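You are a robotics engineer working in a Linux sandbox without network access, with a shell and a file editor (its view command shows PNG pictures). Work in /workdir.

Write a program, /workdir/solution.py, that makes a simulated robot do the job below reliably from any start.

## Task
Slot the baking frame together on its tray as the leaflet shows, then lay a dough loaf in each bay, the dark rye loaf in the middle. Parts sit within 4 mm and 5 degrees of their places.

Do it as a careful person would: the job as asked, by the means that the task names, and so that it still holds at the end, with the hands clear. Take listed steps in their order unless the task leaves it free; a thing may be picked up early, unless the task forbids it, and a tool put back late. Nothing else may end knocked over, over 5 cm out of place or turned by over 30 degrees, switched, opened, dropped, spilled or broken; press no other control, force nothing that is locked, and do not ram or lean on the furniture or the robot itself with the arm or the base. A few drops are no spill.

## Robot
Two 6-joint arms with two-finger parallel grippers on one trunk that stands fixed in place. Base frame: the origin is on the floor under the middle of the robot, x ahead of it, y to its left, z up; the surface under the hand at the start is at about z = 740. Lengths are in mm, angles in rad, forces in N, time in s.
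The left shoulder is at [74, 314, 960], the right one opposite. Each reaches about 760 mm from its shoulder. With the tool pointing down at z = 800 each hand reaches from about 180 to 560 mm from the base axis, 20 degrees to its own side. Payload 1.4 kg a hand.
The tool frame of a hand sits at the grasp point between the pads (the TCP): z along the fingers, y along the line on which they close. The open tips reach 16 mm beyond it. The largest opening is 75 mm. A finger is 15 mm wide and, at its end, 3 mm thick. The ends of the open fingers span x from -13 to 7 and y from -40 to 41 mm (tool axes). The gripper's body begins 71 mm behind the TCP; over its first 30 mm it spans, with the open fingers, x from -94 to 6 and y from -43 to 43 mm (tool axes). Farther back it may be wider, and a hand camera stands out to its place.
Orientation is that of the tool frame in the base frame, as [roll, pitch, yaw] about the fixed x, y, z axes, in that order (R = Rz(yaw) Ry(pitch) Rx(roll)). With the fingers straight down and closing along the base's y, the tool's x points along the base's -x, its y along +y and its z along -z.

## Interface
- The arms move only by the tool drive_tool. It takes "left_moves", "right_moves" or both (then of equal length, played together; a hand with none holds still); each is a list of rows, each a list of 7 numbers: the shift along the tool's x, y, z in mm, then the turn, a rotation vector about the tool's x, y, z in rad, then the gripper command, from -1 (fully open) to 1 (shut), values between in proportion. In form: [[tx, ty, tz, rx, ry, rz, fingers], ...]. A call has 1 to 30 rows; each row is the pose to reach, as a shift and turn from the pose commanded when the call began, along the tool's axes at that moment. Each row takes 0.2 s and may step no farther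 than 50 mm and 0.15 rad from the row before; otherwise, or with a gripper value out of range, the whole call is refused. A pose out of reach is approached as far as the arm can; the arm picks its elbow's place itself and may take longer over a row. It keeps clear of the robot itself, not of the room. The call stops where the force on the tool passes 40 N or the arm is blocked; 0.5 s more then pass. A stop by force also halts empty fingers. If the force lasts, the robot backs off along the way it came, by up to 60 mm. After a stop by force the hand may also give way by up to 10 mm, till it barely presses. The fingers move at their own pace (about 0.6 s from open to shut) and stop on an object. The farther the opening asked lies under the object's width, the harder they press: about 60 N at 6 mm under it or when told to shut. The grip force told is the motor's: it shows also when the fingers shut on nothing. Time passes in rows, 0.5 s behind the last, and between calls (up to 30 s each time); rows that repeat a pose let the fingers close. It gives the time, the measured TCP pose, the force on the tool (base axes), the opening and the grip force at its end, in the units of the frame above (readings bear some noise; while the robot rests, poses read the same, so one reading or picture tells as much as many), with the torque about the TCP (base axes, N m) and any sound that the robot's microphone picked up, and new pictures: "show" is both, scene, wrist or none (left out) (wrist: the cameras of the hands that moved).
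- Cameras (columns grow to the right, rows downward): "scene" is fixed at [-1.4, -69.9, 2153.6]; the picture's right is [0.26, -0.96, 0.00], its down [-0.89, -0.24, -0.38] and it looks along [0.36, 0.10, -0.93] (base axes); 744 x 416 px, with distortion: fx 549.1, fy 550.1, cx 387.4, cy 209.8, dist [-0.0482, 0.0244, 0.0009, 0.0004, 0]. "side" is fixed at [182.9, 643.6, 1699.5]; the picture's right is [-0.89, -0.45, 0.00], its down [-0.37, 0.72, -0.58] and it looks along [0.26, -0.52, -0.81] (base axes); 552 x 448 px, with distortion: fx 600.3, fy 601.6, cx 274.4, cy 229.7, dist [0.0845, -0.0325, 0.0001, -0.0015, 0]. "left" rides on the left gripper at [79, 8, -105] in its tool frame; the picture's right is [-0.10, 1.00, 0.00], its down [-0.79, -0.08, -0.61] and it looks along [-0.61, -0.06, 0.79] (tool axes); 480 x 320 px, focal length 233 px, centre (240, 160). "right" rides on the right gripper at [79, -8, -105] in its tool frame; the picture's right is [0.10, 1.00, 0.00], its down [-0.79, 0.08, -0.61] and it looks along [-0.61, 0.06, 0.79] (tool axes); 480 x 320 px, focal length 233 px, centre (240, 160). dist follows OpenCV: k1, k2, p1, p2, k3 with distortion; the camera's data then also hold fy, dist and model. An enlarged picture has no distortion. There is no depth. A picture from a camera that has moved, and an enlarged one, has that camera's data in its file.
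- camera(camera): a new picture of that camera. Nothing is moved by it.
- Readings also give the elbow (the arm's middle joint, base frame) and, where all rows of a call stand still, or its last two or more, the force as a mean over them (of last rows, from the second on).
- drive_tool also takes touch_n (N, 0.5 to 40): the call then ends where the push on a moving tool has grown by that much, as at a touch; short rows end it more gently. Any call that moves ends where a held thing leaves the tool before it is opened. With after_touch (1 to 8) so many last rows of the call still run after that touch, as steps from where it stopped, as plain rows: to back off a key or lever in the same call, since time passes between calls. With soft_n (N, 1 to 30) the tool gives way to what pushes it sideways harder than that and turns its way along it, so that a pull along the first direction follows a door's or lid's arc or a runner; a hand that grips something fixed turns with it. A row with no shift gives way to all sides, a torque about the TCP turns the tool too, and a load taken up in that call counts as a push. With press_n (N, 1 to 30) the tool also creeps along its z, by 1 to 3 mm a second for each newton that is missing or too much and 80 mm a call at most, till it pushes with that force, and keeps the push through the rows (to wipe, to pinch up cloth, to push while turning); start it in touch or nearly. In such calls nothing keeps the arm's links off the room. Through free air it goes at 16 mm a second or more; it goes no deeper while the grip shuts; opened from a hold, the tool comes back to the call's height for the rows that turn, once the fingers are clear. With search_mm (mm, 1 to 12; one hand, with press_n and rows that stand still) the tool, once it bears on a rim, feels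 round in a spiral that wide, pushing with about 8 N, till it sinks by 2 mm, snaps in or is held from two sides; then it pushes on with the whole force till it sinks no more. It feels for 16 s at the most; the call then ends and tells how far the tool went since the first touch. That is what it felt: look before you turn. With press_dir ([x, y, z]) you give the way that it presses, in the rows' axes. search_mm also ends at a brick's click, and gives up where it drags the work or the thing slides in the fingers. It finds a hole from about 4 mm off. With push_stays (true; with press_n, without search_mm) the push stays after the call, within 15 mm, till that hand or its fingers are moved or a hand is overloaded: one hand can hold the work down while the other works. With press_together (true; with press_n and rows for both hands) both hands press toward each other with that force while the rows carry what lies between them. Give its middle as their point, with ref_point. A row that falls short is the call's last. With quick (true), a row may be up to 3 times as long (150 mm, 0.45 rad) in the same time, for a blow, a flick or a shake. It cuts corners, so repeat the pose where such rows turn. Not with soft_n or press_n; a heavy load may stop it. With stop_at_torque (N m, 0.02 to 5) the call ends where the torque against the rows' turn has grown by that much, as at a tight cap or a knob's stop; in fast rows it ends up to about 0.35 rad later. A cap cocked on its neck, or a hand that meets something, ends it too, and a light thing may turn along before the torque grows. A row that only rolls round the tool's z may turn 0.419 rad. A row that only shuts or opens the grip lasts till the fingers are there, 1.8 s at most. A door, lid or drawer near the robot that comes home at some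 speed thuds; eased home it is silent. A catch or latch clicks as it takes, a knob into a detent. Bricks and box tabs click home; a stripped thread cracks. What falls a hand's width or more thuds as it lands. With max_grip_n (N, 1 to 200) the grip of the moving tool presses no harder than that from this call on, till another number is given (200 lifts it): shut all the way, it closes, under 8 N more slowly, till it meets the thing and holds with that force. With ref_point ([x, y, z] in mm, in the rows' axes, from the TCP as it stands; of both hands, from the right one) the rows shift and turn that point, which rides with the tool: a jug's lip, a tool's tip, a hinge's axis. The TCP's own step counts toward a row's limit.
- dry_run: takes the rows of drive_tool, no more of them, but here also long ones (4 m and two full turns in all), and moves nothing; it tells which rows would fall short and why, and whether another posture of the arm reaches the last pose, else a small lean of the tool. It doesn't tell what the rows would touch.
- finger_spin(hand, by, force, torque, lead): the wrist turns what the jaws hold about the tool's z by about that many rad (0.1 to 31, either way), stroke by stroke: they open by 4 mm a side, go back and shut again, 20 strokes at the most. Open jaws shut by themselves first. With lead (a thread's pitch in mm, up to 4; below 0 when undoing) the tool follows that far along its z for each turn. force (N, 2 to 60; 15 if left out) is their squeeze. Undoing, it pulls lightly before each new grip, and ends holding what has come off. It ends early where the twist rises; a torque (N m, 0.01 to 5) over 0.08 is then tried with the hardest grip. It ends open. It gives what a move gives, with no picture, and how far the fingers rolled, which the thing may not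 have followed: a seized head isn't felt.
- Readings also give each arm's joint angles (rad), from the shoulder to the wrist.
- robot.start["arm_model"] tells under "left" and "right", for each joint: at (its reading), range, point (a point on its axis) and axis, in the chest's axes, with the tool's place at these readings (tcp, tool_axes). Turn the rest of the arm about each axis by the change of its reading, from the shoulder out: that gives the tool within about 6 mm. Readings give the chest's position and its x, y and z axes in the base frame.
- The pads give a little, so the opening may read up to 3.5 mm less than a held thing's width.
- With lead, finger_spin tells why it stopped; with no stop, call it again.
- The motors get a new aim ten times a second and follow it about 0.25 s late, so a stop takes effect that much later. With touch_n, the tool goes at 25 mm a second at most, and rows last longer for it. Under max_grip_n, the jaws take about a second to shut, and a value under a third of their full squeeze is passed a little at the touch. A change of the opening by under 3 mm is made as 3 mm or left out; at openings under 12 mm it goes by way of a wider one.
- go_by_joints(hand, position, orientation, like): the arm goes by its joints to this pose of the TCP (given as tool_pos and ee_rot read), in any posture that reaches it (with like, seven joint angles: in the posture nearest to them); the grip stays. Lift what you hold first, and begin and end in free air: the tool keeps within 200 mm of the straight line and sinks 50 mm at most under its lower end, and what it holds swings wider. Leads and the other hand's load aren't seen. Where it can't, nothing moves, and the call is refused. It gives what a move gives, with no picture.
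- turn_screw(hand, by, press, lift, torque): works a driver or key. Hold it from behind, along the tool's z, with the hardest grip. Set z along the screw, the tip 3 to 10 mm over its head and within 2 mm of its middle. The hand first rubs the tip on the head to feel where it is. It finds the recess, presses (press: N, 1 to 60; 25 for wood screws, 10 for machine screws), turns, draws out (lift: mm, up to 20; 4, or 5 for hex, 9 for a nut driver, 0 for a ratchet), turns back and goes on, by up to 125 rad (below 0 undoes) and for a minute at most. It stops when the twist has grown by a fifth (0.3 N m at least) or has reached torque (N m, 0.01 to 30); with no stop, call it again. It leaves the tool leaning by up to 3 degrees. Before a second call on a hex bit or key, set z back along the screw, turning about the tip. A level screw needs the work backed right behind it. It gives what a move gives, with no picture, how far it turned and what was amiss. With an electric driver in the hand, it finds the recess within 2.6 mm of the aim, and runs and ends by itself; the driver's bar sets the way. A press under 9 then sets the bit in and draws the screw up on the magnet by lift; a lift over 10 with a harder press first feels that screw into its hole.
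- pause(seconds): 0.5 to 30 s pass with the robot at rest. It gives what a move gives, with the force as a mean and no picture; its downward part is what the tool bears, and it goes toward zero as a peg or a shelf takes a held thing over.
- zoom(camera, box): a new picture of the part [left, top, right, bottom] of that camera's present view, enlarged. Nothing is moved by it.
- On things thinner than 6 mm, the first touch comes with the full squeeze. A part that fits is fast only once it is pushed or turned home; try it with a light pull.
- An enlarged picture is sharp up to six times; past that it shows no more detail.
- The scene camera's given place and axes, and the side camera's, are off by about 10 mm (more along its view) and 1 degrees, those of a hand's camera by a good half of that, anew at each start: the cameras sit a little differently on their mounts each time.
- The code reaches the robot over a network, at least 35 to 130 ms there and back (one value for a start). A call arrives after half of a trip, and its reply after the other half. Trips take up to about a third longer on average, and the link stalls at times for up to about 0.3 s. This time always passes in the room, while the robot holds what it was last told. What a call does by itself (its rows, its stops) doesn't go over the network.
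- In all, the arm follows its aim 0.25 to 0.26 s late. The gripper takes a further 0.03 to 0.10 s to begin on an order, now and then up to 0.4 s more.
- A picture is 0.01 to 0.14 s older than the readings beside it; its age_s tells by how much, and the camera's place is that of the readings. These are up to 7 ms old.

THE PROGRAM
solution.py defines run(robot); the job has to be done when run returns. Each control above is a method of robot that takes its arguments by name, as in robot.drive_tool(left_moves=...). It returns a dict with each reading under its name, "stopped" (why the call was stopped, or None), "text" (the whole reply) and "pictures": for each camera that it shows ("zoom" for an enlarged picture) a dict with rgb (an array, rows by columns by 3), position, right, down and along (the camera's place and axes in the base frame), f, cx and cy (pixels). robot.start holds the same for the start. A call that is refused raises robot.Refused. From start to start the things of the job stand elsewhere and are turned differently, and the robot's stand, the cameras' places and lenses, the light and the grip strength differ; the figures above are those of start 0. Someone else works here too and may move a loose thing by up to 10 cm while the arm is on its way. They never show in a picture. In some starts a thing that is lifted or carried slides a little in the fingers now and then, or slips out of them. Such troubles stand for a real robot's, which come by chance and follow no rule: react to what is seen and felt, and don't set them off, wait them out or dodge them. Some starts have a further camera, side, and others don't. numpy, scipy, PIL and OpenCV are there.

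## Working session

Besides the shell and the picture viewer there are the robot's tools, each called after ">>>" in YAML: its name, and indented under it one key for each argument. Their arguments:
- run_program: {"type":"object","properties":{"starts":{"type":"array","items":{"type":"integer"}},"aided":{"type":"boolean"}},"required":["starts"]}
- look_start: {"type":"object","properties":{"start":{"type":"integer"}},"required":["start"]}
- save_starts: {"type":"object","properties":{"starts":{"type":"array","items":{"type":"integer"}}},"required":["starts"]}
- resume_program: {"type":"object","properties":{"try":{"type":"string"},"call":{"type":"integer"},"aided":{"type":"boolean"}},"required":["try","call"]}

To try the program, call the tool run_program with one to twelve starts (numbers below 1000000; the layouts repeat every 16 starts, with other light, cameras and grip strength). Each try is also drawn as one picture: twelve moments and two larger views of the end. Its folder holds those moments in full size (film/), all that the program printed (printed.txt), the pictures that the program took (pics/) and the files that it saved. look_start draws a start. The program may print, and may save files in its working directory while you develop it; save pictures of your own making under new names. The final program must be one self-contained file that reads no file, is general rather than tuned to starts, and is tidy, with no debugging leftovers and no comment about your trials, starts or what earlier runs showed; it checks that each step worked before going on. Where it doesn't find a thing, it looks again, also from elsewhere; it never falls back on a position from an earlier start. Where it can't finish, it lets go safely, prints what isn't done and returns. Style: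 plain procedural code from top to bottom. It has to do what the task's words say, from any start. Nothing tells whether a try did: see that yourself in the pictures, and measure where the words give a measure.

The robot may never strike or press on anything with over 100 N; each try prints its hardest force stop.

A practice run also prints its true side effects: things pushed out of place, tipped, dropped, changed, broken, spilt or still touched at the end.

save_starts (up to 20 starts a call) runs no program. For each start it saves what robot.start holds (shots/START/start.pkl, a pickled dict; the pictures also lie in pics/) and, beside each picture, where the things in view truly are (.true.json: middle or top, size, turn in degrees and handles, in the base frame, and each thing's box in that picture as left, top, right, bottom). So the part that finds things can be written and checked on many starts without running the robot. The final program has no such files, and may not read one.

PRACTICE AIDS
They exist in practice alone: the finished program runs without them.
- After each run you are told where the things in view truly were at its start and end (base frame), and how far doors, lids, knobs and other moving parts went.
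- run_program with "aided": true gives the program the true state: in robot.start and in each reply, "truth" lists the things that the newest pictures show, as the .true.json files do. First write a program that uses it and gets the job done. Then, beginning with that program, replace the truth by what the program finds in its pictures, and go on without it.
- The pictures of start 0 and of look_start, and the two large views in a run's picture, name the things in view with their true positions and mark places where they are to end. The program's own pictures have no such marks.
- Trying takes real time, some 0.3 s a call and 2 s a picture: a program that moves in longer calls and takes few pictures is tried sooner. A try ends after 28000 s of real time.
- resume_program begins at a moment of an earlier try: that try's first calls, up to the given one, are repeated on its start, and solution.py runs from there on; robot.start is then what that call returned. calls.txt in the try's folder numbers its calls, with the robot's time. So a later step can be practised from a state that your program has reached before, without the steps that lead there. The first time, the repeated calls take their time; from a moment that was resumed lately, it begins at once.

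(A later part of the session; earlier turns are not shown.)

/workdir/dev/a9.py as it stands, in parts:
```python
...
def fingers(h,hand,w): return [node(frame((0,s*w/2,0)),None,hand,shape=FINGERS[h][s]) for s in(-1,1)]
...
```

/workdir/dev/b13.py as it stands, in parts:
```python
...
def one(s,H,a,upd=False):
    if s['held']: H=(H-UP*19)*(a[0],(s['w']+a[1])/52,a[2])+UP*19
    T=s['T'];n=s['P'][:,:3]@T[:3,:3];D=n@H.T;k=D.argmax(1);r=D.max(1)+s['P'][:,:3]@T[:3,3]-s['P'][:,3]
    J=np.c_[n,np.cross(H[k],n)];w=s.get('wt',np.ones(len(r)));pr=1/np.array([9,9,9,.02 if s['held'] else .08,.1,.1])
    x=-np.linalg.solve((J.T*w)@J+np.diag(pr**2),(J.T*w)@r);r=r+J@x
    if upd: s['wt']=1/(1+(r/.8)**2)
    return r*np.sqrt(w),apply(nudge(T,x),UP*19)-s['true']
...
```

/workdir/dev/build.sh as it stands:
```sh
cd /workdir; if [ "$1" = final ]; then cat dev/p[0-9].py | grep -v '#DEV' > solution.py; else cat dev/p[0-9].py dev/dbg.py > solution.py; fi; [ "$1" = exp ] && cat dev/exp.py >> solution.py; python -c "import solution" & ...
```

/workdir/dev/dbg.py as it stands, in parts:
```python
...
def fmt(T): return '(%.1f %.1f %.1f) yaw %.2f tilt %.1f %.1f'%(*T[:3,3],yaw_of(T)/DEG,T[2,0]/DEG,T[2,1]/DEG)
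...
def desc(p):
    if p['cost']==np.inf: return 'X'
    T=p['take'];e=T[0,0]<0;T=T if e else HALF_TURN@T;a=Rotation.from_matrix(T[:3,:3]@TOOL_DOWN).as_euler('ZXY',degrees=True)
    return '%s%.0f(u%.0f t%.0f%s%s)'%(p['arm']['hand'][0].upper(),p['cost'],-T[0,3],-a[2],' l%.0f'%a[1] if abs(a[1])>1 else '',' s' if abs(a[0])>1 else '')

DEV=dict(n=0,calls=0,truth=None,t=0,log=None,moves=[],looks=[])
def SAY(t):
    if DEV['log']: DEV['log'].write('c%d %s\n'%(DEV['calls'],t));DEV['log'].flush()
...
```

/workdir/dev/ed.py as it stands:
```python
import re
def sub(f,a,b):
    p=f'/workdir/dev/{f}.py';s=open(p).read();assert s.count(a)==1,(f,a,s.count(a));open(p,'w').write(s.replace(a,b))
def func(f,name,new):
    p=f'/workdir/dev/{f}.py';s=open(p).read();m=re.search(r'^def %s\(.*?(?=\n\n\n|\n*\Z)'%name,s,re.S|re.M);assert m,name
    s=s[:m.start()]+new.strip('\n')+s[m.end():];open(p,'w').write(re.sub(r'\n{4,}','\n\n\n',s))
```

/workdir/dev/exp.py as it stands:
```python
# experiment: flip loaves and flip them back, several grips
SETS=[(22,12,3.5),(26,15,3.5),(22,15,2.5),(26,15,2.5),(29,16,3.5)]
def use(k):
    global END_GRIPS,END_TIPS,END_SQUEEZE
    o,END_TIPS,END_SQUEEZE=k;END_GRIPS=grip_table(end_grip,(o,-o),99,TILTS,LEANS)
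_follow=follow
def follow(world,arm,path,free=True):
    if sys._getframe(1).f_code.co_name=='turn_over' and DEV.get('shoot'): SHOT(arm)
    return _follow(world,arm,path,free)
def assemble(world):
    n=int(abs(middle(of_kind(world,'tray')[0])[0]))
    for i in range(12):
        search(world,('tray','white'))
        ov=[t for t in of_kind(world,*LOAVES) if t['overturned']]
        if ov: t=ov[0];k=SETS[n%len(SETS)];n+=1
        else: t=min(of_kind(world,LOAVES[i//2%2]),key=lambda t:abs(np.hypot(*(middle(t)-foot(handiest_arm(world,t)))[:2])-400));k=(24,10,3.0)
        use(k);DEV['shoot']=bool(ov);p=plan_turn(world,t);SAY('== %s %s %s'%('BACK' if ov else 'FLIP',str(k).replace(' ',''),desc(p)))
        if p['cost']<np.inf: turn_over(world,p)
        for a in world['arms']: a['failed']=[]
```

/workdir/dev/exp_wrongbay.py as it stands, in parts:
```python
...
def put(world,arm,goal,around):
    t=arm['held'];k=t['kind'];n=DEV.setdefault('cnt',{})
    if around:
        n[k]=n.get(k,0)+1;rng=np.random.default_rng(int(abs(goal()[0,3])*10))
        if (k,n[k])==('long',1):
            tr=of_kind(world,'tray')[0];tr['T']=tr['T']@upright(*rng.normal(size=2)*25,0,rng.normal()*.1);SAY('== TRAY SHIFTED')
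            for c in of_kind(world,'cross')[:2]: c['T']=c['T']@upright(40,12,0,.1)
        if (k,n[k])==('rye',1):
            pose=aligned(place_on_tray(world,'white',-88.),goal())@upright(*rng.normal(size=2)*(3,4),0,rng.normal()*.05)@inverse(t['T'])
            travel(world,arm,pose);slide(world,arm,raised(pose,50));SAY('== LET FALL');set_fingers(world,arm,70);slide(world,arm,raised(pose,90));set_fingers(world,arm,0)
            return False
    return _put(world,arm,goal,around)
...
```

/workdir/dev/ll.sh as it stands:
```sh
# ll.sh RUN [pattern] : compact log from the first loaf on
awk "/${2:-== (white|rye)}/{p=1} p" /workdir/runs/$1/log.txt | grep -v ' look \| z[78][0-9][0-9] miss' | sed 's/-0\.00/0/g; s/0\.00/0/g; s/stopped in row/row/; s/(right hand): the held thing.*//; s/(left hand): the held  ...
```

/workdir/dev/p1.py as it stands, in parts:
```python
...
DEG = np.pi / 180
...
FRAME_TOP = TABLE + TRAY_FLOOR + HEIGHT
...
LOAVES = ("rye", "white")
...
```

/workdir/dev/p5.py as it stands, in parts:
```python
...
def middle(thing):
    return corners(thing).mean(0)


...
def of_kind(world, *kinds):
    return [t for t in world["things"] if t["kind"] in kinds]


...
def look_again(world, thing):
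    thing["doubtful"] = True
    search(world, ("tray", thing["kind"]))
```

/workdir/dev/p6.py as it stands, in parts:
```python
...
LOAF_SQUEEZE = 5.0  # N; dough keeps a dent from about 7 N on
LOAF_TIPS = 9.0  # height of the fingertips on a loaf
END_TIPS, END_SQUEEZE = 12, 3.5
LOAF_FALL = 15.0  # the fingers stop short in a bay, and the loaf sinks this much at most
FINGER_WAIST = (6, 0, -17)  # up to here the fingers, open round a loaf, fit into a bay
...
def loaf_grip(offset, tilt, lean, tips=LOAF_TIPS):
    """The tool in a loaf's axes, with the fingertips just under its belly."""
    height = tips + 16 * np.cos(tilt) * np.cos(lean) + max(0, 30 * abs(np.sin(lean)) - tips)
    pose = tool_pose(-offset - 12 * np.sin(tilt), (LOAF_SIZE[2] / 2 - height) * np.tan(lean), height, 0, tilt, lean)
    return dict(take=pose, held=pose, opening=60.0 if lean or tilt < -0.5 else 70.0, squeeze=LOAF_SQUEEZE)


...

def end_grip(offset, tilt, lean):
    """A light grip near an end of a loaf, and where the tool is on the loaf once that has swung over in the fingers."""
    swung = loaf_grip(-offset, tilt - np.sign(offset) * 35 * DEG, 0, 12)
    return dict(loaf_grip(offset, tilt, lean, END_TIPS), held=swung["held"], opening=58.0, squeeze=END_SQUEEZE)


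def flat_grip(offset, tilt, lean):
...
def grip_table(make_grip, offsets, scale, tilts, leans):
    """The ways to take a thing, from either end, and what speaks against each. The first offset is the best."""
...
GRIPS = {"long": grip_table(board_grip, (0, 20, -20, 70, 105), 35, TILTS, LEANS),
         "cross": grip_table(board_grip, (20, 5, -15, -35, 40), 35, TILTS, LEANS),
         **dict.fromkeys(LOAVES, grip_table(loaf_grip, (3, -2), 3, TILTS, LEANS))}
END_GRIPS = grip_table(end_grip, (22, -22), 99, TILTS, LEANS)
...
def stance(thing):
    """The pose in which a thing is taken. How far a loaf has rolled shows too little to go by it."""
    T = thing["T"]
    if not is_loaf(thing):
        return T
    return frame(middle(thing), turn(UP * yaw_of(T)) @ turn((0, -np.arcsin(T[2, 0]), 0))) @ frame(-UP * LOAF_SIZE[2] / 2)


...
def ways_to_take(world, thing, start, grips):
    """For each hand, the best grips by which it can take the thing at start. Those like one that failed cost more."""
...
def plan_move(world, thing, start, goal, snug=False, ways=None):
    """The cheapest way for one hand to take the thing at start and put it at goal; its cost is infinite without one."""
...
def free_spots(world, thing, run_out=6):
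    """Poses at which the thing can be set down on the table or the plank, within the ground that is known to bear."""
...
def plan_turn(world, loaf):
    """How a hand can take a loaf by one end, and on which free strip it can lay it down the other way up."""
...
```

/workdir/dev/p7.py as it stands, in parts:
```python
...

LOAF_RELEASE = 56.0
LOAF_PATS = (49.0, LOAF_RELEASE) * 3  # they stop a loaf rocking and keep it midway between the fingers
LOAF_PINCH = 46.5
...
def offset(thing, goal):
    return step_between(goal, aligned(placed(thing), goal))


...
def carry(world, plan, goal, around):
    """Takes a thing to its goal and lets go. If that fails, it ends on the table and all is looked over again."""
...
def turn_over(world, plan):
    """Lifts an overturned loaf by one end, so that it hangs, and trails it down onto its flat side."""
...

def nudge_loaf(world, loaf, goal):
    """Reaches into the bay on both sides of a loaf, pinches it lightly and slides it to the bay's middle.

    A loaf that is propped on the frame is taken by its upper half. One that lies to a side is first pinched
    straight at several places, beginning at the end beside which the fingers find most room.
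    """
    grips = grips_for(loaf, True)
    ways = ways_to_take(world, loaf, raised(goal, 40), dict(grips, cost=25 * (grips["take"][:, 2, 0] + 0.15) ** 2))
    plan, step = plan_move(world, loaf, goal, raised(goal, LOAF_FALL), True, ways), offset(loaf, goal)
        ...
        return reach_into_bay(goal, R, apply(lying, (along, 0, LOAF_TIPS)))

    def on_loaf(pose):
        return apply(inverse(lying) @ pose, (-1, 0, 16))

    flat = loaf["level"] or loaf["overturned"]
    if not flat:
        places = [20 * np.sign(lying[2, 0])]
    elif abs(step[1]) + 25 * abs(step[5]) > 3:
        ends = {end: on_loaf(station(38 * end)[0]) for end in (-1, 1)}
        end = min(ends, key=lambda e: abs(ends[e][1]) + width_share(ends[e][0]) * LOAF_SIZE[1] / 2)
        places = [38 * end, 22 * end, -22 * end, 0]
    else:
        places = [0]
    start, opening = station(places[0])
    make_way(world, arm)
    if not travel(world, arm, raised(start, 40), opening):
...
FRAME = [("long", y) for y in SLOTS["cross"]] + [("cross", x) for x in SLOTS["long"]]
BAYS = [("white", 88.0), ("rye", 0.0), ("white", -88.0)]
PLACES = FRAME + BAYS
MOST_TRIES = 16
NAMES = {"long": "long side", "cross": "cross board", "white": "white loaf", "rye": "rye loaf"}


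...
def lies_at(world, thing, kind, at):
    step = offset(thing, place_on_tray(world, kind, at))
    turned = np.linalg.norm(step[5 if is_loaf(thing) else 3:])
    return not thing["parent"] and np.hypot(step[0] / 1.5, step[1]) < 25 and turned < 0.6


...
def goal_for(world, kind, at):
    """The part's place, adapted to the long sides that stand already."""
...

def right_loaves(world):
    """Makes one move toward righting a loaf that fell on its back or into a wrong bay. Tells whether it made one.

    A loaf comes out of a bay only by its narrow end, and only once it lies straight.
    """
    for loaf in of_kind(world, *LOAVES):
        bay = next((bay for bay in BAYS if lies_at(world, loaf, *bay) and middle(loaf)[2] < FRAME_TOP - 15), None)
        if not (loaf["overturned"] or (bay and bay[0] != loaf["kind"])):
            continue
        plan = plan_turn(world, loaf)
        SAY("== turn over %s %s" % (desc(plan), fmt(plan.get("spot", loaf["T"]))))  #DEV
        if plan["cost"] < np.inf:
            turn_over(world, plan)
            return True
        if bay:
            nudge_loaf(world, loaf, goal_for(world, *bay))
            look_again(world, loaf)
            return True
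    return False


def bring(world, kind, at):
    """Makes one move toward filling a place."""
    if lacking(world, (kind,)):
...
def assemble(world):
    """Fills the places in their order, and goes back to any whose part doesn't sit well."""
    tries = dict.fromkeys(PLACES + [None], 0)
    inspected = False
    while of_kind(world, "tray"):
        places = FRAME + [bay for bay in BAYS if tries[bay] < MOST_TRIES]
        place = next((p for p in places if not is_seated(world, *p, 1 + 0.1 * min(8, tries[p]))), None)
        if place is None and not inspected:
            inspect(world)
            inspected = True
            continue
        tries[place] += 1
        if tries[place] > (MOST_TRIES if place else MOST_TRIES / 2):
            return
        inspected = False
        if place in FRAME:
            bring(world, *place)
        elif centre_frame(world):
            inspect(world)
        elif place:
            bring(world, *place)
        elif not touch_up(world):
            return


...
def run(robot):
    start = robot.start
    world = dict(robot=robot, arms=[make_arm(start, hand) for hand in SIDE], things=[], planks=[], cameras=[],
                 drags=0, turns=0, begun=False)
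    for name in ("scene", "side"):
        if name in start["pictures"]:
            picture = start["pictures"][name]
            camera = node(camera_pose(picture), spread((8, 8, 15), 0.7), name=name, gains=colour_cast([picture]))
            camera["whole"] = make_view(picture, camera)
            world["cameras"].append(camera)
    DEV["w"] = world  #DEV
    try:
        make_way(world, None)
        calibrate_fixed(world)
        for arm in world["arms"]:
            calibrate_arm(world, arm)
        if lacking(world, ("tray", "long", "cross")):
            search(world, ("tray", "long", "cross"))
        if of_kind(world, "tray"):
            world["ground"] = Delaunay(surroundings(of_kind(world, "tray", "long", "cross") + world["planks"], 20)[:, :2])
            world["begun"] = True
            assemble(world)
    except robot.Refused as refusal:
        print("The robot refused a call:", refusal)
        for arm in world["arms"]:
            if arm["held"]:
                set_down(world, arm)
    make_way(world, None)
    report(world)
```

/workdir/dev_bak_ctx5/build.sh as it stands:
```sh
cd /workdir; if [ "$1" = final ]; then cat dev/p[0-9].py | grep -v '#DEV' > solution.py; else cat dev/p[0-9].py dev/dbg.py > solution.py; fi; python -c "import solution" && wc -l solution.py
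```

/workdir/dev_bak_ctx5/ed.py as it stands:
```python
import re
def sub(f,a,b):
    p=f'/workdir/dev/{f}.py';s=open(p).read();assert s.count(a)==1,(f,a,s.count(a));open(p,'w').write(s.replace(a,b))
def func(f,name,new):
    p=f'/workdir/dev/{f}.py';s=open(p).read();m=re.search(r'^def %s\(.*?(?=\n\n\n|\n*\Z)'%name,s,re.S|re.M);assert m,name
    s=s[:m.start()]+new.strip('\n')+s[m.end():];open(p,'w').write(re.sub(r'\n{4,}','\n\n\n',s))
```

View /workdir/v/a.png

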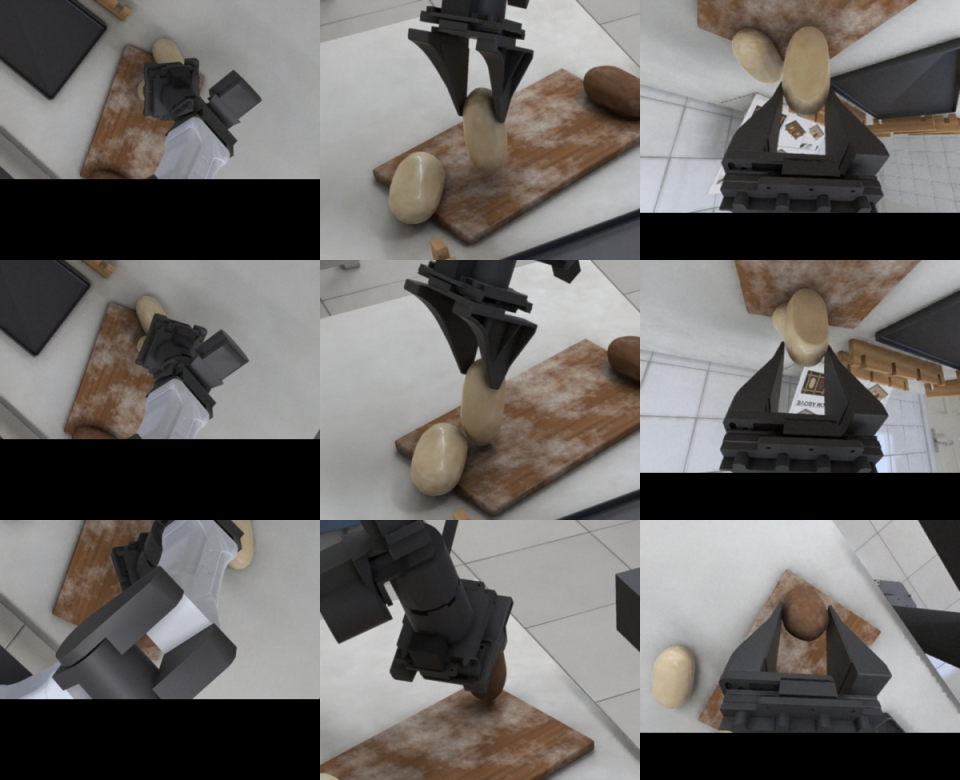

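```bash
cd /workdir && cat > /tmp/e2.py <<'EOF'
exec(open('/workdir/dev/ed.py').read())
sub('p6','END_TIPS, END_SQUEEZE = 12, 3.5\n','')
sub('p7','LOAF_RELEASE = 56.0\n','')
sub('p6','LOAF_TIPS = 9.0','LOAF_RELEASE = 56.0\nLOAF_TIPS = 9.0')
func('p6','end_grip','''
def end_grip(offset, tilt, lean):
    """A light grip near an end of a loaf, and where the tool is on the loaf once that has swung over in the fingers."""
    swung = loaf_grip(-offset, tilt - np.sign(offset) * 35 * DEG, 0, 12)
    return dict(loaf_grip(offset, tilt, lean, 12), held=swung["held"], opening=58.0, squeeze=3.0)
''')
func('p6','plan_turn','''
def plan_aside(world, loaf, grips, run_out):
    """How a hand can take a loaf by one of these grips, and the free strip on which it can lay it down."""
    ways = ways_to_take(world, loaf, stance(loaf), grips)
    best = dict(cost=np.inf)
    for spot in free_spots(world, loaf, run_out):
        plan = plan_move(world, loaf, stance(loaf), spot, ways=ways)
        plan["cost"] += np.linalg.norm(spot[:3, 3] - middle(loaf)) / 80
        best = min(best, dict(plan, spot=spot), key=lambda p: p["cost"])
    return best


def bay_grips(loaf):
    """The shallow grips for which a bay leaves room."""
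    tips = FRAME_TOP - 33 - stance(loaf)[2, 3]
    return grip_table(lambda *how: dict(loaf_grip(*how, tips), opening=LOAF_RELEASE), (0,), 3, (0, 8, 16, -8), (0,))
''')
func('p7','right_loaves','''
def right_loaves(world):
    """Makes one move toward righting a loaf that fell on its back or into a wrong bay. Tells whether it made one."""
    for loaf in of_kind(world, *LOAVES):
        bay = next((bay for bay in BAYS if lies_at(world, loaf, *bay) and middle(loaf)[2] < FRAME_TOP - 15), None)
        if world["rightings"] >= MOST_RIGHTINGS or not (loaf["overturned"] or (bay and bay[0] != loaf["kind"])):
            continue
        if bay and sideways(offset(loaf, goal_for(world, *bay))) > 3:
            nudge_loaf(world, loaf, goal_for(world, *bay))
            look_again(world, loaf)
        elif not bay and (plan := plan_aside(world, loaf, END_GRIPS, 35))["cost"] < 25:
            SAY("== turn over %s %s" % (desc(plan), fmt(plan["spot"])))  #DEV
            turn_over(world, plan)
        elif (plan := plan_aside(world, loaf, bay_grips(loaf) if bay else GRIPS[loaf["kind"]], 6))["cost"] < np.inf:
            SAY("== aside %s %s" % (desc(plan), fmt(plan["spot"])))  #DEV
            carry(world, plan, lambda: plan["spot"], [])
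            look_again(world, loaf)
        else:
            continue
        world["rightings"] += 1
        return True
    return False
''')
sub('p7','drags=0, turns=0,','drags=0, rightings=0,')
sub('p7','MOST_TRIES = 16\n','MOST_TRIES = 16\nMOST_RIGHTINGS = 10\n')
sub('p7','elif abs(step[1]) + 25 * abs(step[5]) > 3:','elif sideways(step) > 3:')
sub('p7','def nudge_loaf(','''def sideways(step):
    """How far a loaf that is off its place by this step stands out toward a side of its bay."""
    return abs(step[1]) + 25 * abs(step[5])


def nudge_loaf(''')
sub('p7','''        places = FRAME + [bay for bay in BAYS if tries[bay] < MOST_TRIES]
''','''        places = FRAME + sorted((bay for bay in BAYS if tries[bay] < MOST_TRIES), key=lambda bay: tries[bay] // 4)
''')
EOF
python /tmp/e2.py && cp dev/exp.py dev/exp_sweep.py && python - <<'EOF'
s=open('/workdir/dev/exp_wrongbay.py').read()
s=s.replace("plan_turn(world,t)","plan_aside(world,t,END_GRIPS,35)").replace("(k,n[k])==('long',1)","0")
open('/workdir/dev/exp.py','w').write(s)
EOF
sh dev/build.sh exp
```

```text
2289 solution.py
```

>>> run_program:
  starts: [5,10,3]
  aided: true

```text
start 5: the program ran to its end; ended at 1173 s after 688 calls; force stops 0; side effects: none; picture: runs/031_start5/film.png
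truly, at the start (base frame, mm): frame baking tray middle [415.0, -20.0, 748.0], turned -88.0 degrees; long frame side middle [549.0, -43.0, 767.0], turned -87.0 degrees; long frame side middle [629.0, -21.0, 767.0], turned -95.0 degrees; frame cross board middle [447.0, 189.0, 767.0], turned 6.0 degrees; frame cross board middle [392.0, 237.0, 767.0], turned 6.0 degrees; frame cross board middle [350.0, 284.0, 767.0], turned -6.0 degrees; frame cross board middle [588.0, 318.0, 767.0], turned 6.0 degrees; rye dough loaf middle [273.0, -378.0, 771.0], turned -68.0 degrees; white dough loaf middle [367.0, -387.0, 771.0], turned -60.0 degrees; white dough loaf middle [538.0, -321.0, 771.0], turned 61.0 degrees; floured loaf board middle [408.0, -358.0, 746.0], turned -72.0 degrees
truly, at the end (base frame, mm): frame baking tray middle [415.0, -20.0, 748.0], turned -88.0 degrees; long frame side middle [480.0, -18.0, 771.0], turned -88.0 degrees; long frame side middle [353.0, -22.0, 771.0], turned -88.0 degrees; frame cross board middle [420.0, -151.0, 771.0], turned 2.0 degrees; frame cross board middle [418.0, -64.0, 772.0], turned 2.0 degrees; frame cross board middle [415.0, 24.0, 771.0], turned 2.0 degrees; frame cross board middle [412.0, 112.0, 771.0], turned 2.0 degrees; rye dough loaf middle [413.0, -20.0, 763.0], turned 0.0 degrees; white dough loaf middle [418.0, -108.0, 763.0], turned 2.0 degrees; white dough loaf middle [411.0, 68.0, 763.0], turned 3.0 degrees; floured loaf board middle [408.0, -358.0, 746.0], turned -72.0 degrees
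The frame is together and the loaves are in their bays.
calls 688 real 1142

start 10: the program ran to its end; ended at 1282 s after 788 calls; force stops 0; side effects: none; picture: runs/031_start10/film.png
truly, at the start (base frame, mm): frame baking tray middle [369.0, -30.0, 748.0], turned -88.0 degrees; long frame side middle [499.0, -71.0, 767.0], turned -90.0 degrees; long frame side middle [539.0, -8.0, 767.0], turned -86.0 degrees; frame cross board middle [426.0, 176.0, 767.0], turned -1.0 degrees; frame cross board middle [383.0, 236.0, 767.0], turned -2.0 degrees; frame cross board middle [316.0, 285.0, 767.0], turned 2.0 degrees; frame cross board middle [398.0, 368.0, 767.0], turned 19.0 degrees; rye dough loaf middle [286.0, -309.0, 771.0], turned 141.0 degrees; white dough loaf middle [419.0, -330.0, 771.0], turned 13.0 degrees; white dough loaf middle [482.0, -445.0, 771.0], turned 102.0 degrees; floured loaf board middle [398.0, -379.0, 746.0], turned -88.0 degrees; baking frame leaflet middle [713.0, -117.0, 873.0], turned -103.0 degrees
truly, at the end (base frame, mm): frame baking tray middle [369.0, -30.0, 748.0], turned -88.0 degrees; long frame side middle [433.0, -27.0, 771.0], turned -88.0 degrees; long frame side middle [306.0, -31.0, 771.0], turned -88.0 degrees; frame cross board middle [374.0, -161.0, 771.0], turned 2.0 degrees; frame cross board middle [368.0, 15.0, 772.0], turned 2.0 degrees; frame cross board middle [372.0, -73.0, 771.0], turned 2.0 degrees; frame cross board middle [365.0, 103.0, 772.0], turned 2.0 degrees; rye dough loaf middle [369.0, -29.0, 763.0], turned -178.0 degrees; white dough loaf middle [366.0, 59.0, 763.0], turned 2.0 degrees; white dough loaf middle [373.0, -118.0, 763.0], turned -178.0 degrees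; floured loaf board middle [397.0, -379.0, 746.0], turned -88.0 degrees
The frame is together and the loaves are in their bays.
calls 788 real 1334

start 3: the program ran to its end; ended at 1985 s after 1050 calls; force stops 0; side effects: none; picture: runs/031_start3/film.png
truly, at the start (base frame, mm): frame baking tray middle [378.0, -137.0, 748.0], turned -82.0 degrees; long frame side middle [543.0, -104.0, 767.0], turned -87.0 degrees; long frame side middle [610.0, -64.0, 767.0], turned -82.0 degrees; frame cross board middle [481.0, 87.0, 767.0], turned 6.0 degrees; frame cross board middle [409.0, 145.0, 767.0], turned 4.0 degrees; frame cross board middle [413.0, 195.0, 767.0], turned 5.0 degrees; frame cross board middle [522.0, 265.0, 767.0], turned -22.0 degrees; rye dough loaf middle [297.0, -505.0, 767.0], turned 124.0 degrees; white dough loaf middle [416.0, -407.0, 771.0], turned 71.0 degrees; white dough loaf middle [594.0, -387.0, 768.0], turned -34.0 degrees; floured loaf board middle [446.0, -435.0, 746.0], turned -84.0 degrees
truly, at the end (base frame, mm): frame baking tray middle [379.0, -137.0, 748.0], turned -82.0 degrees; long frame side middle [316.0, -145.0, 771.0], turned -82.0 degrees; long frame side middle [442.0, -128.0, 771.0], turned -82.0 degrees; frame cross board middle [397.0, -267.0, 771.0], turned 8.0 degrees; frame cross board middle [385.0, -180.0, 772.0], turned 8.0 degrees; frame cross board middle [373.0, -93.0, 771.0], turned 8.0 degrees; frame cross board middle [361.0, -5.0, 771.0], turned 8.0 degrees; rye dough loaf middle [378.0, -138.0, 763.0], turned 9.0 degrees; white dough loaf middle [390.0, -222.0, 763.0], turned 5.0 degrees; white dough loaf middle [366.0, -50.0, 763.0], turned 6.0 degrees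; floured loaf board middle [446.0, -435.0, 746.0], turned -84.0 degrees
The frame is together and the loaves are in their bays.
calls 1050 real 2113
```

```bash
cd /workdir; for s in 5 10 3; do sh dev/ll.sh 031_start$s "== FLIP" 200 | sed 's/examined [a-z]* [0-9/]* ([^)]*) yaw [-0-9.]* tilt [-0-9.]* [-0-9.]*;//g' | cut -c1-150; done
```

```text
c341   FLIP R3(u-20 t8); gm 1.3;  hover 6.0;
c392   BAD R3(u8 t24); SEARCH;
c402   turn over R7(u-20 t8 l-24) (570 -170 740.0) yaw 67.5; gm 1.4;  hover -2.4;
c456   white 88 R1(u6 t16); SEARCH;
c466   rye 0 R0(u5 t8); gm 1.1;
c479   LET FALL; DROPPED width 0.0; SEARCH; found rye 0.9 0.7 (405.4 -110.7 744.0) yaw 0.7;  hover -1.6;
c498   aside R8(u-0 t-0) (300 -260 740.0) yaw 22.5; gm 3.0; in hand [-0 0.1 -1.9 | -0 0.5 -1.2] w41.6; left at [-1.6 -2.7 -1 | -7 1.3 0.9]; examined r
c542   rye 0 R0(u5 t8); SEARCH;  hover -2.5;
c564   rye 0 R3(u3 t-0); gm 1.6; in hand [0.9 0.1 -8.4 | -0 -2.6 -0.2] w43.4; left at [3.1 0.3 0 | 0 0 -0.8];
c596   white -88 R1(u1 t-8); gm 1.8; in hand [-1.2 0.1 -0.8 | -0 -0.8 0.1] w43.4; left at [-0.4 1.2 -0 | 0 0 -0.0];
c631   white 88 R7(u8 t24); gm 3.9; in hand [0.2 -0 -3.4 | 0 -3.5 -0.3] w42.7; left at [1.3 -0 -0 | 0 0 1.0]; before l(0.1 -1.8 0.2) l(0.1 -1.2 0.2) c


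c374   FLIP R1(u-22 t-0); gm 1.0;  hover 6.7;
c414   BAD R1(u6 t16); gm 1.2; in hand [-3.3 -0.2 -0.5 | 0 1.4 0.6] w43.7; left at [-0.2 0.3 9.1 | 3.7 1.3 -1.7];
c448   aside L5(u-0 t-0) (300 190 740.0) yaw 0; gm 1.9; in hand [-1.1 0.1 -3.1 | 0 2.5 0.3] w44.4; left at [-1.2 2.5 7 | 1.6 -1.1 -0.5]; examined whit
c494   turn over L1(u20 t-8) (300 250 740.0) yaw 67.5; gm 1.2; lost white 0.7 22/58; found white 0.8 0.7 (313.4 271.4 747.4) yaw 67 tilt -2.9 -4.9; ex
c532   rye 0 R0(u3 t-0); gm 1.5;
c547   LET FALL; DROPPED width 0.0; SEARCH; found rye 0.7 0.6 (379.8 -85.9 805.9) yaw 0.3 tilt -0.4 2.1;  hover -1.3;
c566   aside R6(u2 t8) (420 -230 740.0) yaw 0; gm 2.9; in hand [0.7 -0.2 -1.1 | 0 -1.6 -0.9] w42.3; left at [0.1 -2.4 -1.4 | -3.2 -1.2 1.1]; examined 
c611   drag R0(u20 t-0)[-0.6 -2 -0 | 0 -0 -0.8]; gm 1.5; before l(1.3 -0.9 -0.2) l(1.1 -0.5 -0.1) c(-0.2 -1.2 0.3) c(-0.7 -1.4 -0.2) c(-0.7 -1.7 -0.1)
c666   rye 0 R0(u3 t-0); gm 1.7; in hand [0 0 2.5 | -0 -0.5 -0.1] w44.9; left at [-0.1 -0.9 0 | 0 0 0.3];
c705   white -88 R0(u3 t-0); gm 1.6; in hand [0.2 0 -0.2 | 0 -0.1 0.6] w43.5; left at [0.6 0.2 0 | 0 0 -0.1];
c734   white 88 L0(u3 t-0); gm 1.9; in hand [-0.4 -0 0.2 | 0 -1.4 -0.6] w43.9; left at [-0.2 -1.2 -0 | 0 0 0.2]; before l(0.3 -0.6 0.1) l(0.5 -0.2 0.1


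c577   FLIP R1(u-22 t-0); gm 1.1;  hover 7.3;
c623   BAD R0(u3 t-0); gm 0.5; in hand [1.7 -0.1 -0 | 0 -1.1 0.6] w44.0; left at [0.8 0.4 8.6 | 0.4 -0 -0.4];
c657   aside L5(u2 t8) (360 100 740.0) yaw 0; gm 1.6; in hand [1.7 -0.1 -5.3 | 0 -0.5 -1.8] w44.8; left at [-3.5 3.9 5.9 | 0.1 0.4 -0.7]; examined whi
c700   turn over L1(u22 t-0) (360 130 740.0) yaw 45.0; gm 1.3; STOPPED row 22; DROPPED width 20.5; found white 0.9 0.8 (352.8 118.7 747.3) yaw 42.2 ti
c734   white 88 L0(u5 t8); SEARCH; lost white 0 6/81; found white 0.8 0.8 (400 163.6 747.3) yaw 42.3 tilt -3.4 -2.1;  hover -1.5;
c756   rye 0 R0(u3 t-0); gm 1.3;
c771   LET FALL; DROPPED width 0.0; SEARCH; found rye 1 0.7 (392.3 -215.2 744.0) yaw 9.1;  hover -1.3;
c790   nudge R5(u-0 t8)[-5.2 -2.4 0 | 0 0 -2.7]; nudge miss [-0.5 -0 -1.4 | 0 0 0.1]; STOPPED row 18; nudge miss [-0.4 0.5 -0.5 | 0 0.2 -0.0]; STOPPED
c844   aside R5(u-0 t-0) (540 -230 740.0) yaw 90; gm 1.9; in hand [-1.3 0.5 -1.8 | -0 0.3 -1.2] w42.2; left at [-0.6 2.6 -1.7 | 9.8 0.9 -0.0]; examine
c886   rye 0 R0(u3 t-0); gm 3.5; in hand [1.3 -0 0.1 | -0 -4.8 0.6] w44.0; left at [2.2 1.7 0 | 0 0 0.5];
c924   white -88 R4(u8 t24); gm 2.2; in hand [0.1 0 -0.6 | 0 -0 -0.1] w43.2; left at [-0.1 -1.2 0 | 0 0 -2.9];
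c957   white 88 X;
c966   detour R4(u9 t32) (480 -410 752.0) yaw 0; gm 1.2; in hand [1.4 -0.1 -0.2 | 0 0.2 -0.3] w44.8; left at [-1.2 -4.1 -1.7 | -6.6 1.6 0.2];
c992   white 88 R0(u3 t-0); gm 2.0; in hand [-0.8 0.1 -1.8 | -0 0.3 -0.1] w43.0; left at [0.8 0.8 0 | 0 0 -2.3]; before l(0.4 -1 -0.1) l(0.8 -0.5 -0.2
```

```bash
cd /workdir && sh dev/build.sh && cp solution.py solution_032.py
```

```text
2266 solution.py
```

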